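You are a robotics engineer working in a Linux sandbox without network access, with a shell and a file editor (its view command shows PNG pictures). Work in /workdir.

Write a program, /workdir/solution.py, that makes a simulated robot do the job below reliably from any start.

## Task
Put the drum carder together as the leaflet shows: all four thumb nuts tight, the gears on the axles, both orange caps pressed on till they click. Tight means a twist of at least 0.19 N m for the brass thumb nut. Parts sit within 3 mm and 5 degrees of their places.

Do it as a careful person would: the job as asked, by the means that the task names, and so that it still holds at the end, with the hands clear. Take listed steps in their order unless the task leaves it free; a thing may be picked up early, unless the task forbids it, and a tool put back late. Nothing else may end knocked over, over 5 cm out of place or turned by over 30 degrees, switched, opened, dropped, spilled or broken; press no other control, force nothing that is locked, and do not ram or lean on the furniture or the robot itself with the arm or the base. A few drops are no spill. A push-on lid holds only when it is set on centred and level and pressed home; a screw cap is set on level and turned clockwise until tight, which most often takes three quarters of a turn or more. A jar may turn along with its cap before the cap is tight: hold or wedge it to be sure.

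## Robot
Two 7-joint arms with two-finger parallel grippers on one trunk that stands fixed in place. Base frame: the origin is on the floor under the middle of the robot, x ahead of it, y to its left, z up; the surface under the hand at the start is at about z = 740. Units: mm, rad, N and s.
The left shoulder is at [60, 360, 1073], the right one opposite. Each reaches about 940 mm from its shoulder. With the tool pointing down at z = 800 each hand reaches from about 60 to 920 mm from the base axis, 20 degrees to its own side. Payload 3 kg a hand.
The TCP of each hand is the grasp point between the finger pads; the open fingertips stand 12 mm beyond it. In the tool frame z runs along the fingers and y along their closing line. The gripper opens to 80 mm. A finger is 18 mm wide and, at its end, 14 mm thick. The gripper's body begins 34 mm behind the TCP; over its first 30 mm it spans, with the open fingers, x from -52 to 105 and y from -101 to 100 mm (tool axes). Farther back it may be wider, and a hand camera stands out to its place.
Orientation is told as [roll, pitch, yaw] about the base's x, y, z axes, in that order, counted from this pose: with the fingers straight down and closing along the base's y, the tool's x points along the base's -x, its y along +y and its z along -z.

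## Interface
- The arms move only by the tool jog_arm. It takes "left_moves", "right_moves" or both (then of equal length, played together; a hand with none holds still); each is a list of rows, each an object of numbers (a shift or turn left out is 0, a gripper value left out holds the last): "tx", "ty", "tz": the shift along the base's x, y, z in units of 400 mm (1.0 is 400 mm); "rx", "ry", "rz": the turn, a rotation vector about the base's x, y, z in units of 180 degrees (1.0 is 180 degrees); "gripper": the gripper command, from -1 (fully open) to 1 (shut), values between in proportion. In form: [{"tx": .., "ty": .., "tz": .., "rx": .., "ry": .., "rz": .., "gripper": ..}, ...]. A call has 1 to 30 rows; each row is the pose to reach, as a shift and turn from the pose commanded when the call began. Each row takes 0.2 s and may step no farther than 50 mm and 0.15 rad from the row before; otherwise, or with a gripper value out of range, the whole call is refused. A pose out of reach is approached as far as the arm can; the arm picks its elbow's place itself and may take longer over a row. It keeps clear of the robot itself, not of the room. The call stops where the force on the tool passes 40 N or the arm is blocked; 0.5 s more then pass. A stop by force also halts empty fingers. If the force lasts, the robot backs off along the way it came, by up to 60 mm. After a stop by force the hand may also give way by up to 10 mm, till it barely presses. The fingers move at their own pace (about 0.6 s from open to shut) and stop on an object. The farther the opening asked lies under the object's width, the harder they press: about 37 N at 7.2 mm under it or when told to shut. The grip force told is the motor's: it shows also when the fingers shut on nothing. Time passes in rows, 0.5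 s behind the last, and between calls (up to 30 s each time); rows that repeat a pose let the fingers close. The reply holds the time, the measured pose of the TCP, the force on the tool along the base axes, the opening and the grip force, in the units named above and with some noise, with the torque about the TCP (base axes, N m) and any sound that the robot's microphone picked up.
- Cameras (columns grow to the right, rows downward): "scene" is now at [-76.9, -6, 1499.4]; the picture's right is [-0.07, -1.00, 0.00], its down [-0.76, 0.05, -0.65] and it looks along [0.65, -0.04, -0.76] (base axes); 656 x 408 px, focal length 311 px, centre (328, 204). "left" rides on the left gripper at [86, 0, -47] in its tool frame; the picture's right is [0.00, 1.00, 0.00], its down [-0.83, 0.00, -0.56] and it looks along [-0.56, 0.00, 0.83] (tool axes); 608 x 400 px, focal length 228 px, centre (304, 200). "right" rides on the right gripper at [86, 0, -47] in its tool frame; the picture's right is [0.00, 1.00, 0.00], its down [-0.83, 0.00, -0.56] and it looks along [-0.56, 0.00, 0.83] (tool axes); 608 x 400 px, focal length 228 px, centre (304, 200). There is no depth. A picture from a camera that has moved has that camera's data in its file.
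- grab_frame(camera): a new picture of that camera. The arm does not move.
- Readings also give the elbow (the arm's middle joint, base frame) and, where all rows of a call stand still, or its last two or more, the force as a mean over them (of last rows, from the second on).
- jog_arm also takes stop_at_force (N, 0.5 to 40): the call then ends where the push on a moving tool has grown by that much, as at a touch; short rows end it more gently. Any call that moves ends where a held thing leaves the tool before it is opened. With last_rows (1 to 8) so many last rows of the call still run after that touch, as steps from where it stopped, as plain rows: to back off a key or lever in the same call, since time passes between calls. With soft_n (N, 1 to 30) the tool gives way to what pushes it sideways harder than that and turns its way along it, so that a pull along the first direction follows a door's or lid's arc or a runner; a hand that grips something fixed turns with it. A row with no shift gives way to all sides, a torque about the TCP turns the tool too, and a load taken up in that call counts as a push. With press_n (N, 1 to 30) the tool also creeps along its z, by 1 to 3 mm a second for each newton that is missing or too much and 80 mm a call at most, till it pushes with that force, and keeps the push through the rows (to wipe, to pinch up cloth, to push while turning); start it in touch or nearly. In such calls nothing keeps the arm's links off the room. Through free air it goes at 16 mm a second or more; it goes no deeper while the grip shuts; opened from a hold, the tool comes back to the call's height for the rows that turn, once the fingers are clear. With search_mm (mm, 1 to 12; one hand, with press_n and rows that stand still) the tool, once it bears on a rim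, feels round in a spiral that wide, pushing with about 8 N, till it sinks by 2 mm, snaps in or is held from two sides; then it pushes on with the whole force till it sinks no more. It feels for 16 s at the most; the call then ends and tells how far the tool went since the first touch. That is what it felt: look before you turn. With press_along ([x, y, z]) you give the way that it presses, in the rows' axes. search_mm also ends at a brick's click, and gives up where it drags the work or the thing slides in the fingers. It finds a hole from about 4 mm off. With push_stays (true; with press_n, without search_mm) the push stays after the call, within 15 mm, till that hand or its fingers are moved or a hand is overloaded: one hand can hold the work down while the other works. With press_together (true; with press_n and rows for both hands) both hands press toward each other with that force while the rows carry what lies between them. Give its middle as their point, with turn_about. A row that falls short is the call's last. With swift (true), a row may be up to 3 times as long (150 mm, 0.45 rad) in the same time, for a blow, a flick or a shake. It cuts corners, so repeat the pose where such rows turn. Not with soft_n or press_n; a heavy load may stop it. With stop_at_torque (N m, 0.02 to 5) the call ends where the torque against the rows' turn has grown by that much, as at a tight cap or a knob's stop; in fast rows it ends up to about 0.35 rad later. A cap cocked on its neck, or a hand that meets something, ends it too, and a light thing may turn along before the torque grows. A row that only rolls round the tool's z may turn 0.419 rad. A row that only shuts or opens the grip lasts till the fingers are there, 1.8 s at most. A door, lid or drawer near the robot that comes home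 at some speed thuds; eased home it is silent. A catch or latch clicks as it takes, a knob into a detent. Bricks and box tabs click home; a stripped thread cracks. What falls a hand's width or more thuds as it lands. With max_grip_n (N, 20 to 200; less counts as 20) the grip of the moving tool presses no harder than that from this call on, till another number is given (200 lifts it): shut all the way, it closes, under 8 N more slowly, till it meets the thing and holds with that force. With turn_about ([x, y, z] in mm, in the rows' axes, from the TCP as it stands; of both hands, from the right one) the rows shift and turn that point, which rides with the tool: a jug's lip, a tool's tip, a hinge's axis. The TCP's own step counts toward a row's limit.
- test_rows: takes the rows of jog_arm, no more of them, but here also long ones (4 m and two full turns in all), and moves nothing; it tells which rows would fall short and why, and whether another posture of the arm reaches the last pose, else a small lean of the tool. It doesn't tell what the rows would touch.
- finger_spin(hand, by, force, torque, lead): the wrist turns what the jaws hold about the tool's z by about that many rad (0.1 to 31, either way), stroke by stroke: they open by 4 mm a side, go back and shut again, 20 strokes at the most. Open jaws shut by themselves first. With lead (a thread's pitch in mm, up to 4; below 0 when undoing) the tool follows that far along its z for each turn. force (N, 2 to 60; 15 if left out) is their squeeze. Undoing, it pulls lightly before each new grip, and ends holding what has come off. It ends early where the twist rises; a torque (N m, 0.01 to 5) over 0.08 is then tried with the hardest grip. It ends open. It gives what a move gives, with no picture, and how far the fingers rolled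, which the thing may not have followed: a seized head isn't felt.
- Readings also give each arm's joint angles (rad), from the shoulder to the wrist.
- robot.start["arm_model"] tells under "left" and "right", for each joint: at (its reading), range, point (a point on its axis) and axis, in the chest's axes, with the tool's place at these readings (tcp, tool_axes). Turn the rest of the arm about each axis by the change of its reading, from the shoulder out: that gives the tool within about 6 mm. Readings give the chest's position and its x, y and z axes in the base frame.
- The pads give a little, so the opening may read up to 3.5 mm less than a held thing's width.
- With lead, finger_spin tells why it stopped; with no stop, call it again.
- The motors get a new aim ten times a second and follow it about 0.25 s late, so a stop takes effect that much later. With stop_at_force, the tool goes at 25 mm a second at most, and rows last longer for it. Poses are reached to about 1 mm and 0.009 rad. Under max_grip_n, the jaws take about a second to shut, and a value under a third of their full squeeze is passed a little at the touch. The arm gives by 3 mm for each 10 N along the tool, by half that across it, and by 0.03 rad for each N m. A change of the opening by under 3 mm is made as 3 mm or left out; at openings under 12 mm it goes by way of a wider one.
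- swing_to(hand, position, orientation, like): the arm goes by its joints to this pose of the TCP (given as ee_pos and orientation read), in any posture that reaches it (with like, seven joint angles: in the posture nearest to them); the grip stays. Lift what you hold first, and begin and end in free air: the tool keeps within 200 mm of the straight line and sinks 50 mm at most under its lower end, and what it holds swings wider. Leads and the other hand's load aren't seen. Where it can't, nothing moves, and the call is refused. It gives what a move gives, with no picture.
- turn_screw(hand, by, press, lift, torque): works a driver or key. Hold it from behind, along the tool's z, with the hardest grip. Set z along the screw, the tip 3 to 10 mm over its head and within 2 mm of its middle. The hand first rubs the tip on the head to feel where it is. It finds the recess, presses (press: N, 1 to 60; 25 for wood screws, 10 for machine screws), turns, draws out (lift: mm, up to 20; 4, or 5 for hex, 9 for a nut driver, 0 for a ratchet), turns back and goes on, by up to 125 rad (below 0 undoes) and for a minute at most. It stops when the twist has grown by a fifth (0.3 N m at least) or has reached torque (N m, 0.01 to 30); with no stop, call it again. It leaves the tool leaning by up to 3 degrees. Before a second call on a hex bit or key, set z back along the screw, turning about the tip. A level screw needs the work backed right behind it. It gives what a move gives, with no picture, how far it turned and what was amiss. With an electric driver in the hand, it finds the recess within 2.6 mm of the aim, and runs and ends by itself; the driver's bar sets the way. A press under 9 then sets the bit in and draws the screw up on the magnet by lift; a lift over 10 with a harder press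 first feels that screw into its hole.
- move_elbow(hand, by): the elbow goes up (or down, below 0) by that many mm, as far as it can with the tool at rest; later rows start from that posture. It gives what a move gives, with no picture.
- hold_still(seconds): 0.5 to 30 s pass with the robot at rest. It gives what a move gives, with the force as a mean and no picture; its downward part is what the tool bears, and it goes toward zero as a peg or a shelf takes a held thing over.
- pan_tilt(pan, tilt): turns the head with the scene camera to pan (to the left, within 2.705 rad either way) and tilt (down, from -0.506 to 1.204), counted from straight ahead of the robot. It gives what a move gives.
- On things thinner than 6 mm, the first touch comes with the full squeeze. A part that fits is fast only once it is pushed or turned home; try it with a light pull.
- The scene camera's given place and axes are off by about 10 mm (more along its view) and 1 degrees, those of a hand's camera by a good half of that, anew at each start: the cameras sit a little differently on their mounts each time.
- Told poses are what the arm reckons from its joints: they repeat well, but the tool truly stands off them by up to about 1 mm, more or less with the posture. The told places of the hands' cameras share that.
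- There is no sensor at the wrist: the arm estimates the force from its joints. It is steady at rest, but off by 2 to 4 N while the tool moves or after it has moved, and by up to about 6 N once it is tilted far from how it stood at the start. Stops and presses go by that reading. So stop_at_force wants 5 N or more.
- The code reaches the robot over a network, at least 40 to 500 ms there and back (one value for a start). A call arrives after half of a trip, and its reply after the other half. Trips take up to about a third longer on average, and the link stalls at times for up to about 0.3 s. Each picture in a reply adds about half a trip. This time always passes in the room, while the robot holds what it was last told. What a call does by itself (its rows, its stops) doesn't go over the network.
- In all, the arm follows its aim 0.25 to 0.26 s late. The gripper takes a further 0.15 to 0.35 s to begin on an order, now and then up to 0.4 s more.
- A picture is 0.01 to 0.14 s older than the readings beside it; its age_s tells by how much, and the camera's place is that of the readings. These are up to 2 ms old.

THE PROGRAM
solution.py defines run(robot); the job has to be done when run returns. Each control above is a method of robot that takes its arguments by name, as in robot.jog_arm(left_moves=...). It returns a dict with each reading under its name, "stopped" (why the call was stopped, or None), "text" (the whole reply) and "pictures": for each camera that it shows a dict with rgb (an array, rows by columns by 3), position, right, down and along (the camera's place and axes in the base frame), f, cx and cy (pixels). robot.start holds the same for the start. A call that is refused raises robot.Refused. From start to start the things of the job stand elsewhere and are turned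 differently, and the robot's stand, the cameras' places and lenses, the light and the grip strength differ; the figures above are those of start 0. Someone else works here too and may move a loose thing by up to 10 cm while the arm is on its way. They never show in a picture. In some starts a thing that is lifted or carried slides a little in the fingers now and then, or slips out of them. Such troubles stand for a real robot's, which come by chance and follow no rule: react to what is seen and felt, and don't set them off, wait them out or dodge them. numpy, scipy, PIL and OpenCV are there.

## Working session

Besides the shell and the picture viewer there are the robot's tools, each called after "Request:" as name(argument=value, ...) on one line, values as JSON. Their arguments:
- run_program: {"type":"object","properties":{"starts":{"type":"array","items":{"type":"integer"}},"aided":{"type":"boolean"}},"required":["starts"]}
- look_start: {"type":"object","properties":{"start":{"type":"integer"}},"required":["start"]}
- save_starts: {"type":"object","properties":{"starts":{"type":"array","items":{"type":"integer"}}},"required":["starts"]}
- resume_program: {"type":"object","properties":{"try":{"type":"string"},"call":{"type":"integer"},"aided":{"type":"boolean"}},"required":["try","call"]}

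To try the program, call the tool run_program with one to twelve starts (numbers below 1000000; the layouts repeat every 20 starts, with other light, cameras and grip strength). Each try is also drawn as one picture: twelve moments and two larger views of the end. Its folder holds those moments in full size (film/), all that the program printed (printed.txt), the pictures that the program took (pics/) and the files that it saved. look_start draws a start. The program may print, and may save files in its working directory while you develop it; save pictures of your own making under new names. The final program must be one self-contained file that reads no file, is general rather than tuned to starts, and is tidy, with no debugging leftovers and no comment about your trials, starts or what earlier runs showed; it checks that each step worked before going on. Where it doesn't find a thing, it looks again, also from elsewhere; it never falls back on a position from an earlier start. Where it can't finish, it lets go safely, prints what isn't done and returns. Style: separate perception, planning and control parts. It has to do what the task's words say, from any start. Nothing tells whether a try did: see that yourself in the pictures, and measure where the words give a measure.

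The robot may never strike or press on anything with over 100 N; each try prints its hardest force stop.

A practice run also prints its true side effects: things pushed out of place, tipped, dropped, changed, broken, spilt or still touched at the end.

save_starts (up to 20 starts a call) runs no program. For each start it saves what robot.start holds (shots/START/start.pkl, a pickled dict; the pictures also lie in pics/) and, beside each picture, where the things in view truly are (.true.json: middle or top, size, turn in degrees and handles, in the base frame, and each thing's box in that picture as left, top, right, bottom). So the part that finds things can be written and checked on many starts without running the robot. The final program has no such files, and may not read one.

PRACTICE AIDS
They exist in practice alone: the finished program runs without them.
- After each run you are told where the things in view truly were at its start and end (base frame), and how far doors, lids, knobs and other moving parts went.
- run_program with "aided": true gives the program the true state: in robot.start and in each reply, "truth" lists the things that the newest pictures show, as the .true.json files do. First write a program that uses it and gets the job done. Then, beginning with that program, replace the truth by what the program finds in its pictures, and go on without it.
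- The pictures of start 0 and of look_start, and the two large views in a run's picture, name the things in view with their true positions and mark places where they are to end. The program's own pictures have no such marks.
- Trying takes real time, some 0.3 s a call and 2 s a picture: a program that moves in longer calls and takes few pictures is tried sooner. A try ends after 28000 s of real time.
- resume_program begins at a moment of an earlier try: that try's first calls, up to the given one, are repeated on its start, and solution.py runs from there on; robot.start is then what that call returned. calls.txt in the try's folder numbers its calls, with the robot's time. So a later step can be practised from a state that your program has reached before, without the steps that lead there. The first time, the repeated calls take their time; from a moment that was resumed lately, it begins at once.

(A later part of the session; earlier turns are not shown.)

```bash
cd /workdir/dev && cat src/g_planner.py
```

```text
# =====================================================================================
# Planning: which hand takes which part, how it holds it, and which way it goes
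# =====================================================================================

STEEPEST_LEAN = 62.0
LET_GO_GAP = 4.0
LEAST_ROOM = 0.9
BACKSTOP_OPENING, BACKSTOP_Y, BACKSTOP_PLACES = 56.0, 50.7, (-12, 0, 12)
SPIN_HEIGHT, SPIN_OPENING = 13.0, 38.0
SPARE_SPOTS = list(itertools.product(range(-245, 250, 35), range(-250, -90, 30)))
ELBOW_ROOM = Shape([Rod(2, 108, (45, 150))], grain=100.0)
FRAME_BUILT = Shape.joined([(kind.shape, np.array(seat)) for kind in STEPS[:STEPS.index(NUT) + 1] for seat in kind.seats])


def other(side):
    return "right" if side == "left" else "left"


def backed(T, distance):
    """The tool drawn back along its own axis."""
    return T @ shift(z=-distance)


def raised(T, height):
    return moved(T, EZ * height)


class Obstacles:
    """What a hand and its load have to keep clear of."""
    FAR = 30.0

    def __init__(self, scene, *without, racks=True, foreseen=False):
        """With foreseen, the carder counts as built up to its nuts."""
        *slabs, the_racks = scene.fixtures()
        things = scene.things(*without) + [the_racks] * racks + [(FRAME_BUILT, scene.carder)] * foreseen
        self.cloud = np.vstack([apply(T, shape.points) for shape, T in things])
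        self.slabs = [(shape, inverse(T)) for shape, T in slabs]

    def room_from_things(self, shape, T):
        local = apply(inverse(T), self.cloud)
        near = local[((local > shape.low - self.FAR) & (local < shape.high + self.FAR)).all(1)]
        return min(self.FAR, shape.distance(near).min()) if len(near) else self.FAR

    def room(self, shape, T):
        """A light touch on the board or the table does no harm, so these count 2 mm farther off."""
        *grounds, leaflet = (slab.distance(apply(back @ T, shape.points)).min() for slab, back in self.slabs)
        return min(self.room_from_things(shape, T), leaflet, min(grounds) + 2 * (min(grounds) > LEAST_ROOM))

    def room_for_hand(self, poses, width, load=None, enough=-np.inf):
        """The least room along the poses. The palm, being far from the TCP, counts 2 mm thicker."""
        least = self.FAR
        for T in poses:
            least = min(least, self.room(finger_shape(round(width)), T), self.room(PALM, T) - 2,
                        self.room(load[0], T @ load[1]) if load else least)
            if least < enough:
                break
        return least


def hands_apart(A, B):
    """Whether the wrists behind two tools keep the distance that the robot asks for."""
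    return np.linalg.norm(backed(np.asarray(A), 210)[..., :3, 3] - backed(B, 210)[:3, 3], axis=-1) > 221


def route(reach, start, end, obstacles, width, load, other_tool):
    """Legs from start to end (up, across and down), as low as is safe, or None."""
    near = gap(start, end)[0] < 110 and gap(start, end)[1] < 25
    lowest = min(start[2, 3], end[2, 3])
    for height, detour in sorted(itertools.product(range(0, 330, 30), (0, 90, 180)), key=sum):
        a, b = (T if T[2, 3] >= lowest + height else reach.drawn_in(raised(T, lowest + height - T[2, 3])) for T in (start, end))
        across = reach.sweep(a, b)
        if detour:
            bulge = np.sin(np.pi * np.arange(1, len(across) + 1) / len(across))
            across = [moved(T, detour * k * unit((reach.shoulder - T[:3, 3]) * [1, 0, 0])) for T, k in zip(across, bulge)]
        across = [reach.drawn_in(T) for T in across[:-1]] + [b]
        margin = 7 if near else 16
        if (np.isfinite(reach.strain(across[:-1] + [end])).all() and hands_apart(across, other_tool).all()
                and obstacles.room_for_hand([a] + paced(a, across, 20, 0.1), width, load, margin) >= margin
                and obstacles.room_for_hand(paced(b, [end], 15), width, load, 1) >= 1):
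            return [[a], across, [end]]
    return None


def outlooks(reach, T, obstacles, width, load=None, heights=(35, 75, 120)):
    """Up to three poses about T, with the same orientation, that are safe to look from."""
    toward_camera, aside = (unit(T[:3, k] * [1, 1, 0]) for k in (0, 1))
    found = []
    for offsets in ([45 * aside, 30 * aside - 35 * toward_camera], [-45 * aside, -30 * aside - 35 * toward_camera],
                    [35 * toward_camera, -40 * toward_camera]):
        for height, offset in itertools.product(heights, offsets):
            place = reach.drawn_in(moved(T, offset + height * EZ))
            if np.isfinite(reach.strain(place)) and obstacles.room_for_hand([place], width, load) >= 12:
                found.append(place)
                break
    return found


def viewpoints(reach, point, obstacles):
    """Poses from which a hand's camera sees the table about a point from several sides."""
    found = []
    for turned in (-110, -55, 0, 55, 110):
        yaw = heading(point - reach.shoulder) + turned
        for height in (170, 220, 270):
            place = reach.drawn_in(downward(np.r_[point[:2], TABLE_Z + height] - 60 * turn(EZ, yaw)[:3, 0], yaw))
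            if np.isfinite(reach.strain(place)) and obstacles.room_for_hand([place], 80) >= 25:
                found.append(place)
                break
    return found


@dataclass(eq=False)
class Hold:
    """The tool's pose in a part's frame."""
    tool: np.ndarray
    width: float
    cost: float = 0.0


@functools.lru_cache(None)
def holds_of(kind):
    holds = []
    for point, closing, width, drawback in kind.pinches:
        square = np.cross(closing, EY if abs(closing[1]) < 0.5 else EX)
        for degrees, depth in itertools.product(range(0, 360, 5), (3, 6, 8.5)):
            z = apply(turn(closing, degrees), unit(square))
            tools = [pose(np.array(point) - depth * z, np.column_stack([np.cross(y, z), y, z])) for y in (closing, -closing)]
            if closing is kind.axis and angle(z, -np.array(point)) > 1:
                continue
            points = apply(inverse(tools[0]), kind.shape.points)
            if PALM.distance(points).min() > 2 and finger_shape(round(width + 1)).distance(points).min() > 0:
                holds += [Hold(tool, width, drawback + (depth - 3) / 15) for tool in tools]
    return holds


@dataclass(eq=False)
class Goal:
    """Where a part is to be put: a seat in the carder, or a spot on the board."""
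    frame: np.ndarray           # the carder's or the board's pose
    place: np.ndarray           # the part's pose in that frame
    entry: float                # how far from there it first meets anything
    way: tuple = UP
    seat: tuple = None
    early: float = 0.0
    backed_up: bool = False     # whether the other hand has to stand behind the carder
    cost: float = 0.0

    @property
    def outward(self):
        return self.frame[:3, :3] @ self.way

    def pose(self, out=0.0):
        """The part's pose in the base frame while it is still so far out."""
        return moved(self.frame @ self.place, out * self.outward)


@dataclass(eq=False)
class Pick:
    part: Part
    pose: np.ndarray
    opening: float


@dataclass(eq=False)
class Put:
    goal: Goal
    short: float                # how far before the goal the fingers have to let go
    backstop: float = None      # where along the carder the other hand stands behind it


@dataclass(eq=False)
class Plan:
    side: str
    hold: Hold
    pick: Pick
    put: Put


def backstop_pose(carder, x, distance=0.0):
    return carder @ downward((x, BACKSTOP_Y + distance, 76), -90)


def crowding(room):
    return 1.5 * (max(0.0, 4.5 - room) / 3.5) ** 2 if room >= LEAST_ROOM else np.inf


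def cheapest(own, tables, examiners, allowance=0.25, patience=2500):
    """The row, with a column out of each table, at which the costs add up to the least.

    The tables hold lower bounds. Examining a cell tells its further cost and a result, and is done
    only for cells that promise to gain more than the allowance. Returns the row and the results."""
    tables, results = [table + allowance for table in tables], [{} for _ in tables]
    totals = own + sum(table.min(1) for table in tables)
    for spent in range(2 * patience):
        row = totals.argmin()
        if not np.isfinite(totals[row]):
            break
        cells = [(row, table[row].argmin()) for table in tables]
        unknown = [k for k, cell in enumerate(cells) if cell not in results[k]]
        if not unknown:
            return row, [known[cell] for known, cell in zip(results, cells)]
        k = unknown[0]
        extra, results[k][cells[k]] = examiners[k](*cells[k])
        tables[k][cells[k]] += extra - allowance - 20 * spent / patience
        totals[row] = own[row] + sum(table[row].min() for table in tables)
    return None, None


class Planner:
    def __init__(self, scene, reaches):
        self.scene, self.reaches, self.failures = scene, reaches, []

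    def seat_goals(self, kind):
        """The free seats for a kind of part, each way round that it fits."""
        return [Goal(self.scene.carder, T, kind.entry - kind.thread, kind.way, seat, kind.early, kind.way == FRONT,
                     min(2.0, (gap(np.eye(4), way_round)[1] / 60) ** 2))
                for seat in self.scene.free_seats(kind) for way_round in [np.eye(4), *kind.turns]
                for T in kind.spun(pose(np.array(seat) + kind.thread * np.array(kind.way)) @ way_round)]

    def home_goal(self, part, seat, out):
        """The seat of a part that is already half on."""
        kind = part.kind
        place = pose(np.array(seat) + kind.thread * np.array(kind.way), (inverse(self.scene.carder) @ part.pose)[:3, :3])
        return Goal(self.scene.carder, place, out - kind.thread - 10, kind.way, seat, backed_up=kind is CAP)

    def spare_goals(self, part):
        """Places where a part can be set down, to be taken anew: its racks, and free spots on the board."""
        kind, board = part.kind, self.scene.board
        parts, around = Obstacles(self.scene, part, racks=False), Obstacles(self.scene, part, foreseen=kind is NUT)
        places = [T for T in kind.racks if parts.room_from_things(kind.shape, board @ T) > 5]
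        for (x, y), yaw in itertools.product(SPARE_SPOTS, (0,) if kind.axis is EZ else (0, 45, -45, 90) if kind.stands else ()):
            T = shift(x, y, -kind.shape.low[2]) @ turn(EZ, yaw)
            if around.room_from_things(kind.shape, board @ T) > 18 and self.scene.on_even_ground(kind.shape, board @ T):
                places.append(T)

        holds, seats = holds_of(kind)[::5], self.seat_goals(kind)
        puts = {side: self.put_efforts(side, holds, seats).min(1) for side in self.reaches}

        def onward_cost(T):
            sources = [(part, P) for P in kind.spun(board @ T)[::6]]
            return (min((self.pick_efforts(side, holds, sources).min(1) + puts[side]).min() for side in self.reaches)
                    + (around.room_from_things(ELBOW_ROOM, board @ shift(*T[:2, 3])) < 0))

        places = [(min(9.0, onward_cost(T)), T) for T in places if part.pose is None or not kind.alike(board @ T, part.pose)]
        return [Goal(board, T, 10, cost=cost) for cost, place in sorted(places, key=lambda place: place[0])[:12]
                for T in kind.spun(place)]

    def hemmed_in(self, part):
        """Whether a hand from above will find no room at a part once the carder stands."""
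        around = Obstacles(self.scene, foreseen=True)
        return not any(around.room_for_hand([downward(part.pose[:3, 3] + 15 * EZ, yaw)], 42) > 5 for yaw in range(0, 360, 15))

    def effort(self, side, tools, offsets):
        """What it costs an arm to stand at each of the poses and to move off by the offsets."""
        lean, cant = np.degrees(np.arccos(np.clip([-tools[..., 2, 2], tools[..., 2, 1]], -1, 1)))
        cost = np.where(lean < STEEPEST_LEAN, (lean / 45) ** 2 + np.abs(cant - 90) / 15, np.inf)
        off, fair = tools.copy(), np.isfinite(cost)
        off[..., :3, 3] += offsets
        cost[fair] += sum(self.reaches[side].strain(T[fair]) for T in (tools, off)) / 2
        for failed_side, failed in self.failures:
            if failed_side == side:
                cost += 1.0 * (np.abs((tools - failed) * [1, 1, 1, 0.02]).max((-1, -2)) < 0.4)
        return cost

    def pick_efforts(self, side, holds, sources):
        tools = np.array([T for _, T in sources]) @ np.array([hold.tool for hold in holds])[:, None]
        half_span = np.array([hold.width for hold in holds])[:, None] / 2 + 18
        tip = tools[..., 2, 3] + 12 * tools[..., 2, 2] - 9 * np.abs(tools[..., 2, 0]) - half_span * np.abs(tools[..., 2, 1])
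        ground = np.array([self.scene.ground_under(part.kind.shape, T) for part, T in sources])
        return np.where(tip > ground + LEAST_ROOM, self.effort(side, tools, 60 * EZ), np.inf)

    def backstops(self, side):
        """The places at which the other hand can stand behind the carder, with its poses there."""
        poses = {x: backstop_pose(self.scene.carder, x) for x in BACKSTOP_PLACES}
        return {x: T for x, T in poses.items() if np.isfinite(self.reaches[other(side)].strain([T, raised(T, 50)])).all()}

    def put_efforts(self, side, holds, goals):
        tools = np.array([hold.tool for hold in holds])[:, None]
        cost = self.effort(side, np.array([goal.pose() for goal in goals]) @ tools,
                           np.array([goal.outward * (goal.entry + 10) for goal in goals]))
        if goals[0].backed_up:
            nearest = np.array([goal.pose(goal.early / 2) for goal in goals]) @ tools
            cost[~np.any([hands_apart(nearest, T) for T in self.backstops(side).values()] + [cost < 0], 0)] = np.inf
        return cost + [goal.cost for goal in goals]

    def examine_pick(self, part, part_pose, hold, lifted):
        tool, options = part_pose @ hold.tool, []
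        for finger_gap, drawback in ((8, 0.0), (4.5, 0.5)):
            opening = min(80.0, hold.width + 2 * finger_gap)
            room = self.obstacles().room_for_hand([backed(tool, d) for d in (0, 10, 25, 50)], opening, enough=LEAST_ROOM)
            options.append((drawback + crowding(room), opening))
            if room > 4.5:
                break
        cost, opening = min(options)
        if lifted and np.isfinite(cost):
            cost += 0 if self.obstacles(part).room_for_hand([raised(tool, d) for d in (12, 30, 60)], hold.width) > LEAST_ROOM else np.inf
        return cost, Pick(part, part_pose, opening)

    def examine_put(self, side, part, goal, hold):
        around = self.obstacles(part, foreseen=part.kind is NUT and goal.seat is None)
        places = sorted(self.backstops(side).items(), key=lambda item: abs(item[0] - goal.place[0, 3])) if goal.backed_up else []
        for short in np.arange(0, goal.early + 1, 2.0):
            tool = goal.pose(short) @ hold.tool
            backstop = next((x for x, T in places if hands_apart(tool, T)), None)
            if backstop is not None or not goal.backed_up:
                room = around.room_for_hand([backed(tool, d) for d in (0, 10, 25, 50)], hold.width + 2 * LET_GO_GAP, enough=LEAST_ROOM)
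                if room >= (LEAST_ROOM if short + 2 > goal.early else 2.0):
                    way_in = [goal.pose(d) @ hold.tool for d in np.linspace(short, goal.entry + 10, 6)]
                    room = min(room, around.room_for_hand(way_in, hold.width, enough=LEAST_ROOM))
                    return short / 15 + crowding(room), Put(goal, short, backstop)
        return np.inf, None

    def transfer(self, parts, goals, lifted=True):
        """The cheapest plan that takes one of the parts to one of the goals, or None."""
        if not parts or not goals:
            return None
        self.obstacles = functools.lru_cache(None)(functools.partial(Obstacles, self.scene))
        kind, holds = parts[0].kind, holds_of(parts[0].kind)
        sources = [(part, T) for part in parts for T in (kind.spun(part.pose) if lifted else [part.pose])]
        if not lifted:
            holds = [replace(hold, tool=inverse(parts[0].pose) @ T @ hold.tool) for hold in holds for T in kind.spun(parts[0].pose)]
        rows = list(itertools.product(self.reaches, holds))
        row, found = cheapest(
            np.array([hold.cost for _, hold in rows]),
            [np.vstack([self.pick_efforts(side, holds, sources) for side in self.reaches]),
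             np.vstack([self.put_efforts(side, holds, goals) for side in self.reaches])],
            [lambda row, k: self.examine_pick(*sources[k], rows[row][1], lifted),
             lambda row, k: self.examine_put(rows[row][0], parts[0], goals[k], rows[row][1])])
        return found and Plan(*rows[row], *found)

    def placing(self, side, part, hold, goals):
        """The cheapest way to put a part that is already held on one of the goals, or None."""
        if not goals:
            return None
        self.obstacles = functools.lru_cache(None)(functools.partial(Obstacles, self.scene))
        _, found = cheapest(np.zeros(1), [self.put_efforts(side, [hold], goals)],
                            [lambda _, k: self.examine_put(side, part, goals[k], hold)])
        return found and found[0]

    def spinning(self, seat):
        """The hand and the pose with which to screw down the nut at a seat, or None."""
        around = Obstacles(self.scene, *[part for part in self.scene.loose(NUT) if self.scene.half_on(part)])
        options = []
        for side, yaw in itertools.product(self.reaches, range(0, 360, 15)):
            stroke = np.array([self.scene.carder @ downward(seat + SPIN_HEIGHT * EZ, yaw + more) for more in (-30, 0, 30)])
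            cost = self.effort(side, stroke, 50 * EZ).sum()
            if np.isfinite(cost):
                options.append((cost + crowding(around.room_for_hand(stroke, SPIN_OPENING)), side, stroke[1]))
        cost, side, tool = min(options, key=lambda option: option[0], default=(np.inf, None, None))
        return (side, tool) if np.isfinite(cost) else None
```

```bash
cd /workdir/dev && cat src/i_skills.py src/j_job.py
```

```text
# =====================================================================================
# Control: the skills that the job is made of
# =====================================================================================

# Where the left hand looks from at first: x, y, yaw and pitch. The right hand does the mirror image.
SURVEY = [(380, 380, -10, 20), (520, 300, -60, 15), (600, 160, -130, 10), (500, 60, -175, 0),
          (470, -60, -90, 10), (380, 60, -15, 0), (480, 120, 50, 20), (470, 220, -20, 35)]
MIRROR = {"left": 1, "right": -1}
HIGH = 990.0                    # a height at which the hands are clear of everything on the table
STAND_OFF = 45.0
TOUCH_N, HARDEST_PUSH_N, NUT_TORQUE = 6.0, 35.0, 0.3


class Skills:
    def __init__(self, link, scene):
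        self.link, self.scene = link, scene
        self.arms = {side: Arm(link, side) for side in MIRROR}

    # ---- getting about

    def fly(self, arm, end, width=None):
        """Goes to a high pose by a high way, by the joints if the straight way fails."""
        if arm.aim[2, 3] < HIGH - 20:
            arm.move(arm.reach.drawn_in(raised(arm.aim, HIGH - arm.aim[2, 3])))
        arm.move(*[arm.reach.drawn_in(T) for T in arm.reach.sweep(arm.aim, end)], width=width)
        if not arm.is_at(end):
            arm.swing(end)

    def travel(self, arm, end, width=None):
        """Goes to a pose in free air, keeping as low as the things on the way allow."""
        legs = route(arm.reach, arm.aim, end, Obstacles(self.scene), max(arm.width, width or 0), arm.burden,
                     self.arms[other(arm.side)].tool)
        if legs is None:
            raise Setback(f"the {arm.side} hand has no safe way")
        up, across, down = legs
        if gap(arm.aim, up[0])[0] > 1:
            arm.go(*up)
        if not arm.move(*across, width=width) and not arm.is_at(across[-1]):
            arm.aim = arm.tool
            self.fly(arm, arm.reach.drawn_in(raised(end, max(0, HIGH - end[2, 3]))))
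            arm.go(*across[-1:])
        if not arm.is_at(across[-1]):
            raise Setback(f"the {arm.side} hand was stopped on its way")
        if gap(arm.aim, end)[0] > 1:
            arm.go(*down, step=30)

    def park(self, arm):
        place = downward((360, 395 * MIRROR[arm.side], 1120))
        if not arm.is_at(place):
            self.fly(arm, place, width=None if arm.load else 80)

    def take_over(self, side):
        """The arm of that side, with the other one out of its way."""
        self.park(self.arms[other(side)])
        return self.arms[side]

    def withdraw(self, arm):
        arm.move(backed(arm.aim, 12), step=6, rest=0)
        arm.move(arm.reach.drawn_in(backed(arm.aim, STAND_OFF - 12)), step=20)

    # ---- looking

    def survey(self, side, offset=(0, 0, 0)):
        arm, sign, views = self.take_over(side), MIRROR[side], []
        for x, y, yaw, pitch in SURVEY:
            self.fly(arm, arm.reach.drawn_in(moved(downward((x, sign * y, HIGH), sign * yaw, pitch), offset)), width=80)
            views.append(arm.look())
        return views

    def look_from(self, arm, poses, width=None):
        views = []
        for T in poses:
            self.travel(arm, T, width)
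            views.append(arm.look())
        return views

    def look_about(self, arm, T, width=None, heights=(55, 90, 130)):
        """Pictures from two sides of a pose, the nearer side first."""
        poses = outlooks(arm.reach, T, Obstacles(self.scene), width or arm.width, arm.burden, heights)[:2]
        return self.look_from(arm, sorted(poses, key=lambda P: gap(P, arm.aim)[0]), width)

    def look_over(self, point):
        """Pictures of the table about a point, taken by the nearer hand."""
        arm = self.take_over(min(MIRROR, key=lambda side: np.linalg.norm(self.arms[side].reach.shoulder - point)))
        return self.look_from(arm, viewpoints(arm.reach, point, Obstacles(self.scene)), 80)

    def find_carder(self, views):
        """Measures the carder from the pictures. Returns whether it stands about where it stood."""
        before = self.scene.carder
        if not self.scene.follow_carder(views):
            raise Setback("the carder is not made out")
        distance, degrees = gap(before, self.scene.carder)
        return distance < 6 and degrees < 3

    # ---- taking a part

    def take(self, arm, pick, hold):
        part = pick.part
        grasp = inverse(part.pose) @ pick.pose @ hold.tool
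        views = self.look_about(arm, part.pose @ grasp, pick.opening)
        for last_look in (False, True):
            before = part.pose
            if last_look:
                views += self.look_from(arm, [backed(part.pose @ grasp, STAND_OFF)], pick.opening)
            if views and not (self.scene.follow(part, views) and part.kind.alike(before, part.pose, 6, 8)):
                raise Setback(f"the {part.kind.name} is not where it was")
        tool = part.pose @ grasp
        try:
            arm.go(backed(tool, STAND_OFF - 12), tool, step=5, stop_at_force=10)
            arm.grip(0)
            self.check_grip(arm, part, hold, inverse(grasp))
        except Setback:
            arm.grip(pick.opening)
            self.withdraw(arm)
            raise

    def check_grip(self, arm, part, hold, planned):
        """Makes the part the arm's load if the opening and the camera agree that it is in the fingers."""
        if not -7 < arm.width - hold.width < 2.5:
            raise Setback(f"the fingers missed the {part.kind.name}")
        in_hand = twisted(planned, twist_between(planned, inverse(arm.tool) @ part.pose) * [1, 0, 1, 0, 1, 0])
        seen = seen_in_hand(part.kind.shape, [in_hand], [arm.look()])
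        arm.load, part.pose = Load(part, in_hand, hold.width, seen), None

    def lift(self, arm):
        arm.go(raised(arm.aim, 20), step=7, rest=0)
        arm.go(arm.reach.drawn_in(raised(arm.aim, 40)), step=20)

    def check_load(self, arm, views):
        """Follows a part that slides in the fingers. Returns whether it lies about as it lay."""
        load = arm.load
        shape, before = load.part.kind.shape, load.seen
        seen = seen_in_hand(shape, [before.pose], views)
        if seen.score < before.score - 0.15:
            slides = itertools.product((-6, 0, 6), (-6, 0, 6, 12), (-20, -10, 0, 10, 20))
            starts = [shift(x, 0, z) @ turn(EY, degrees) @ before.pose for x, z, degrees in slides]
            seen = seen_in_hand(shape, [seen.pose, seen_in_hand(shape, starts, views[-1:]).pose], views)
        slide = seen.pose @ inverse(before.pose)
        distance, degrees = gap(before.pose, seen.pose)
        if seen.score > SURE and (distance > 1.5 or degrees > 1.5):
            load.pose, load.seen = slide @ load.pose, seen
        return distance < 4 and degrees < 5

    # ---- putting a part on

    def size_up(self, arm, put):
        """Brings the load before its goal and measures both. Returns whether the plan still stands."""
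        goal, load = put.goal, arm.load

        def hover():
            return goal.pose(goal.entry + 12) @ inverse(load.pose)

        lowest = apply(goal.pose(goal.entry + 12), load.part.kind.shape.points)[:, 2].min()
        clear = raised(hover(), max(0.0, self.scene.carder[2, 3] + STUD_TOP + 12 - lowest) if goal.seat else 20)
        views = self.look_about(arm, clear, heights=(15, 45, 80))
        for last_look in (False, True):
            if last_look:
                views += self.look_from(arm, [hover()])
            if views:
                steady = self.check_load(arm, views)
                for view in views:
                    view.carried = [(load.part.kind.shape, view.tool @ load.pose)]
                if goal.seat:
                    steady &= self.find_carder(views)
                    goal.frame = self.scene.carder
                if not steady:
                    return False
        if goal.way == FRONT:
            goal.frame = goal.frame @ shift(x=self.scene.axle_shift(goal.seat, views))
        return True

    def still_out(self, arm, goal):
        """How far the load has yet to go."""
        return ((arm.tool @ arm.load.pose)[:3, 3] - goal.pose()[:3, 3]) @ goal.outward

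    def line_up(self, arm, goal):
        """Creeps up to where the load meets the carder, making up for the arm's errors on the way."""
        arm.go(goal.pose(goal.entry + 8) @ inverse(arm.load.pose), step=4)
        for before, out in ((8, 5), (5, 2)):
            error = goal.pose(goal.entry + before)[:3, 3] - (arm.tool @ arm.load.pose)[:3, 3]
            arm.move(moved(arm.aim, 0.6 * error - (before - out) * goal.outward), step=2, rest=0)

    def slide_in(self, arm, put):
        """Slides the load in under a light touch, and feels for the way where it catches."""
        goal, light = put.goal, put.goal.way == FRONT
        for _ in range(4):
            to_go = self.still_out(arm, goal) - (put.short or -3)
            arm.move(moved(arm.aim, -to_go * goal.outward), step=3, stop_at_force=TOUCH_N)
            if self.still_out(arm, goal) > put.short + 3.5:
                arm.feel_in(-goal.outward, 5 if light else 10)
            if self.still_out(arm, goal) < put.short + 3.5:
                return
        raise Setback(f"the {arm.load.part.kind.name} does not go on")

    def snap_on(self, arm, goal):
        """Pushes a cap on in small steps till it clicks."""
        clicks, unloaded = self.link.clicks, arm.force

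        def push():
            return (arm.force - unloaded) @ goal.outward

        arm.move(moved(arm.aim, -(self.still_out(arm, goal) + 2) * goal.outward), step=2, stop_at_force=TOUCH_N)
        if self.still_out(arm, goal) > goal.entry - 4:
            arm.feel_in(-goal.outward, 5)
        while self.link.clicks == clicks and abs(push()) < HARDEST_PUSH_N and self.still_out(arm, goal) > -14:
            if arm.move(moved(arm.aim, -2 * goal.outward)):
                break
        arm.move(moved(arm.aim, 0.25 * abs(push()) * goal.outward))
        if self.link.clicks == clicks:
            raise Setback("the cap did not click")

    def let_go(self, arm):
        load, arm.load = arm.load, None
        load.part.pose = arm.tool @ load.pose
        arm.grip(load.width + 2 * LET_GO_GAP)
        self.withdraw(arm)

    @contextlib.contextmanager
    def backstop(self, arm, x):
        """Stands a hand's fingers behind the rear rail for as long as the other one pushes."""
        if x is None:
            yield
            return
        measured = self.scene.carder
        try:
            above = [arm.reach.drawn_in(raised(backstop_pose(measured, x, 25), 65)), raised(backstop_pose(measured, x, 7), 50)]
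            if not self.find_carder(self.look_from(arm, above, BACKSTOP_OPENING)):
                raise Setback("the carder was moved")
            arm.go(backstop_pose(self.scene.carder, x, 7), step=5, stop_at_force=10)
            arm.go(backstop_pose(self.scene.carder, x), step=2)
            yield
        finally:
            arm.move(moved(arm.aim, 7 * measured[:3, 1]), step=4, rest=0)
            arm.move(arm.reach.drawn_in(raised(arm.aim, 70)), step=20)
            self.park(arm)

    def put_on(self, arm, put):
        """Puts the load on its goal and lets go. If it does not go on, it is drawn off again."""
        goal = put.goal
        with self.backstop(self.arms[other(arm.side)], put.backstop):
            try:
                if self.still_out(arm, goal) > goal.entry + 4:
                    self.line_up(arm, goal)
                if arm.load.part.kind is CAP and goal.seat:
                    self.snap_on(arm, goal)
                else:
                    self.slide_in(arm, put)
            except Setback:
                if arm.load:
                    arm.move(moved(arm.aim, (goal.entry + 12 - self.still_out(arm, goal)) * goal.outward), step=5)
                raise
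            self.let_go(arm)

    def inspect(self, arm, part, goal):
        """Looks where a part has come to rest after it was let go."""
        released, part.last_seen = part.pose, part.pose[:3, 3]
        views = [arm.look()] + self.look_about(arm, arm.aim, heights=(15, 45, 80))
        if goal.seat is None:
            part.pose = goal.pose()
            self.scene.follow(part, views)
            return
        self.find_carder(views)
        released = self.scene.carder @ inverse(goal.frame) @ released
        goal.frame = self.scene.carder
        found, rating = self.scene.trace(part, [goal.pose(), released], views)
        if rating < CERTAIN:
            found, rating = self.scene.trace(part, [found] + [goal.pose(out) for out in np.arange(6, goal.entry, 6)], views)
        part.pose = found if rating > SURE else None

    # ---- tightening a nut

    def tighten(self, arm, part, seat, tool):
        """Screws a nut down its stud. tool is where the hand stands when the nut is down."""
        local = inverse(self.scene.carder) @ tool
        views = self.look_about(arm, tool, SPIN_OPENING) + self.look_from(arm, [raised(tool, STAND_OFF)], SPIN_OPENING)
        if not self.find_carder(views):
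            raise Setback("the carder was moved")
        tool, out = self.scene.carder @ local, self.scene.half_on(part)[1]
        try:
            arm.go(raised(tool, STAND_OFF - 10), raised(tool, max(0.0, out - 1)), step=5, stop_at_force=10)
            for _ in range(5):
                if arm.spin(NUT_TORQUE):
                    return
                arm.go(pose(np.r_[arm.aim[:2, 3], max(arm.aim[2, 3], tool[2, 3] + 1)], tool[:3, :3]), width=SPIN_OPENING)
            raise Setback("the nut does not come tight")
        finally:
            self.withdraw(arm)


# =====================================================================================
# The job, in the leaflet's order
# =====================================================================================

SEATED_MM = 2.5


class Job:
    def __init__(self, robot):
        self.scene = Scene()
        self.skills = Skills(Link(robot), self.scene)
        self.planner = Planner(self.scene, {side: arm.reach for side, arm in self.skills.arms.items()})
        self.searches = 0

    def get_bearings(self):
        """Calibrates both cameras and finds the kit, looking from new places till that has worked."""
        views, calibrated = {side: [] for side in MIRROR}, set()
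        for offset in ((0, 0, 0), (60, 0, 30), (-20, 50, 60)):
            for side in ("right", "left"):
                views[side] += self.skills.survey(side, offset)
                if side not in calibrated and calibrate(self.skills.arms[side].camera, views[side]):
                    calibrated.add(side)
            both = views["left"] + views["right"]
            if len(calibrated) == 2 and (self.scene.board is not None or self.scene.find_board(both)):
                self.scene.take_stock(both)
                if self.scene.carder is not None:
                    return
        raise Setback("the kit is not made out")

    def find_again(self, part):
        """Looks for a lost part about the place where it was last, then all over the table."""
        if part.last_seen is not None:
            views = self.skills.look_over(part.last_seen)
            if views and self.scene.search([part], views, part.last_seen[:2] + np.array([[-200], [200]])):
                return
        self.searches += 1
        offset = (40 * (self.searches % 3 - 1), 30 * (-1) ** self.searches, 0)
        views = self.skills.survey("right", offset) + self.skills.survey("left", offset)
        self.scene.follow_carder(views)
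        if not self.scene.search([part], views):
            raise Setback(f"a {part.kind.name} is not found")

    def relay(self, parts):
        """A plan that sets one of the parts down where it is easier to take."""
        for part in parts:
            plan = self.planner.transfer([part], self.planner.spare_goals(part))
            if plan:
                return plan
        raise Setback(f"no way is found to take the {parts[0].kind.name}")

    def deliver(self, arm, put, ready=False):
        """Gets the load on to a seat or, failing that, down on the board. Returns the goal that it came to."""
        part = arm.load.part
        for attempt in range(7):
            try:
                if put and (ready or self.skills.size_up(arm, put)):
                    self.skills.put_on(arm, put)
                    return put.goal
            except Setback:
                if arm.load is None:
                    raise
                self.planner.failures.append((arm.side, put.goal.pose() @ arm.load.hold.tool))
            seats = self.planner.seat_goals(part.kind) if put and put.goal.seat and attempt < 3 else []
            ready, put = False, (self.planner.placing(arm.side, part, arm.load.hold, seats)
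                                 or self.planner.placing(arm.side, part, arm.load.hold, self.planner.spare_goals(part)))
        raise Setback(f"the {part.kind.name} can't be put down")

    def carry_out(self, plan, lifted=True):
        arm, part = self.skills.take_over(plan.side), plan.pick.part
        try:
            self.skills.take(arm, plan.pick, plan.hold)
        except Setback:
            if part.pose is not None and part.kind.alike(part.pose, plan.pick.pose):
                self.planner.failures.append((plan.side, plan.pick.pose @ plan.hold.tool))
            raise
        if lifted:
            self.skills.lift(arm)
        goal = self.deliver(arm, plan.put, ready=not lifted)
        self.skills.inspect(arm, part, goal)
        if not part.kind.thread:
            self.note_if_seated(part)

    def note_if_seated(self, part):
        seat, out = self.scene.half_on(part) or (None, np.inf)
        if out < SEATED_MM:
            self.scene.mount(part, seat)

    def screw_down(self, part, seat):
        found = self.planner.spinning(seat)
        if found is None:
            raise Setback("no hand can turn the nut")
        side, tool = found
        arm = self.skills.take_over(side)
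        try:
            self.skills.tighten(arm, part, seat, tool)
        except Setback:
            self.planner.failures.append(found)
            raise
        part.pose = self.scene.carder @ shift(*seat)
        self.skills.inspect(arm, part, Goal(self.scene.carder, shift(*seat), NUT.entry, seat=seat))
        self.note_if_seated(part)

    def advance(self, kind):
        """Does the next thing that the parts of a kind need."""
        for part in self.scene.loose(kind):
            if part.pose is None:
                return self.find_again(part)
        for part in self.scene.loose(kind):
            seat, out = self.scene.half_on(part) or (None, None)
            if seat and kind.thread and out < kind.thread + 3.5:
                return self.screw_down(part, seat)
            plan = seat and self.planner.transfer([part], [self.planner.home_goal(part, seat, out)], lifted=False)
            if plan:
                return self.carry_out(plan, lifted=False)
        level = [part for part in self.scene.loose(kind) if kind.racks or angle(part.pose[:3, 2], EZ) < 6]
        return self.carry_out(self.planner.transfer(level, self.planner.seat_goals(kind)) or self.relay(self.scene.loose(kind)))

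    def persist(self, step, wanting, tries):
        """Repeats a step while something is wanting. Returns the last setback, if there was one."""
        trouble = None
        for _ in range(tries):
            try:
                if wanting():
                    step()
            except Setback as setback:
                trouble = setback
                if any(arm.load for arm in self.skills.arms.values()):
                    raise
        return trouble

    def assemble(self):
        self.get_bearings()
        for nut in self.scene.loose(NUT):
            self.persist(lambda: self.carry_out(self.relay([nut])), lambda: nut.pose is not None and self.planner.hemmed_in(nut), 2)
        for kind in STEPS:
            trouble = self.persist(lambda: self.advance(kind), lambda: self.scene.loose(kind), 8 + 4 * len(kind.seats))
            if self.scene.loose(kind):
                raise trouble or Setback(f"the {kind.name} does not stay in its seat")

    def clear_hands(self):
        """Sets down what a hand still holds, right where it is, and parks both."""
        for arm in self.skills.arms.values():
            with contextlib.suppress(Setback):
                if arm.load:
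                    arm.move(raised(arm.aim, TABLE_Z - arm.aim[2, 3]), step=5, stop_at_force=TOUCH_N)
                    self.skills.let_go(arm)
            with contextlib.suppress(Setback):
                self.skills.park(arm)


def run(robot):
    job = Job(robot)
    try:
        job.assemble()
    except Setback as setback:
        print(f"Stopped: {setback}.")
    finally:
        job.clear_hands()
    missing = [part.kind.name for part in job.scene.parts if not part.seat]
    print("Not on the carder: " + ", ".join(missing) + "." if missing else "The drum carder is put together.")
```

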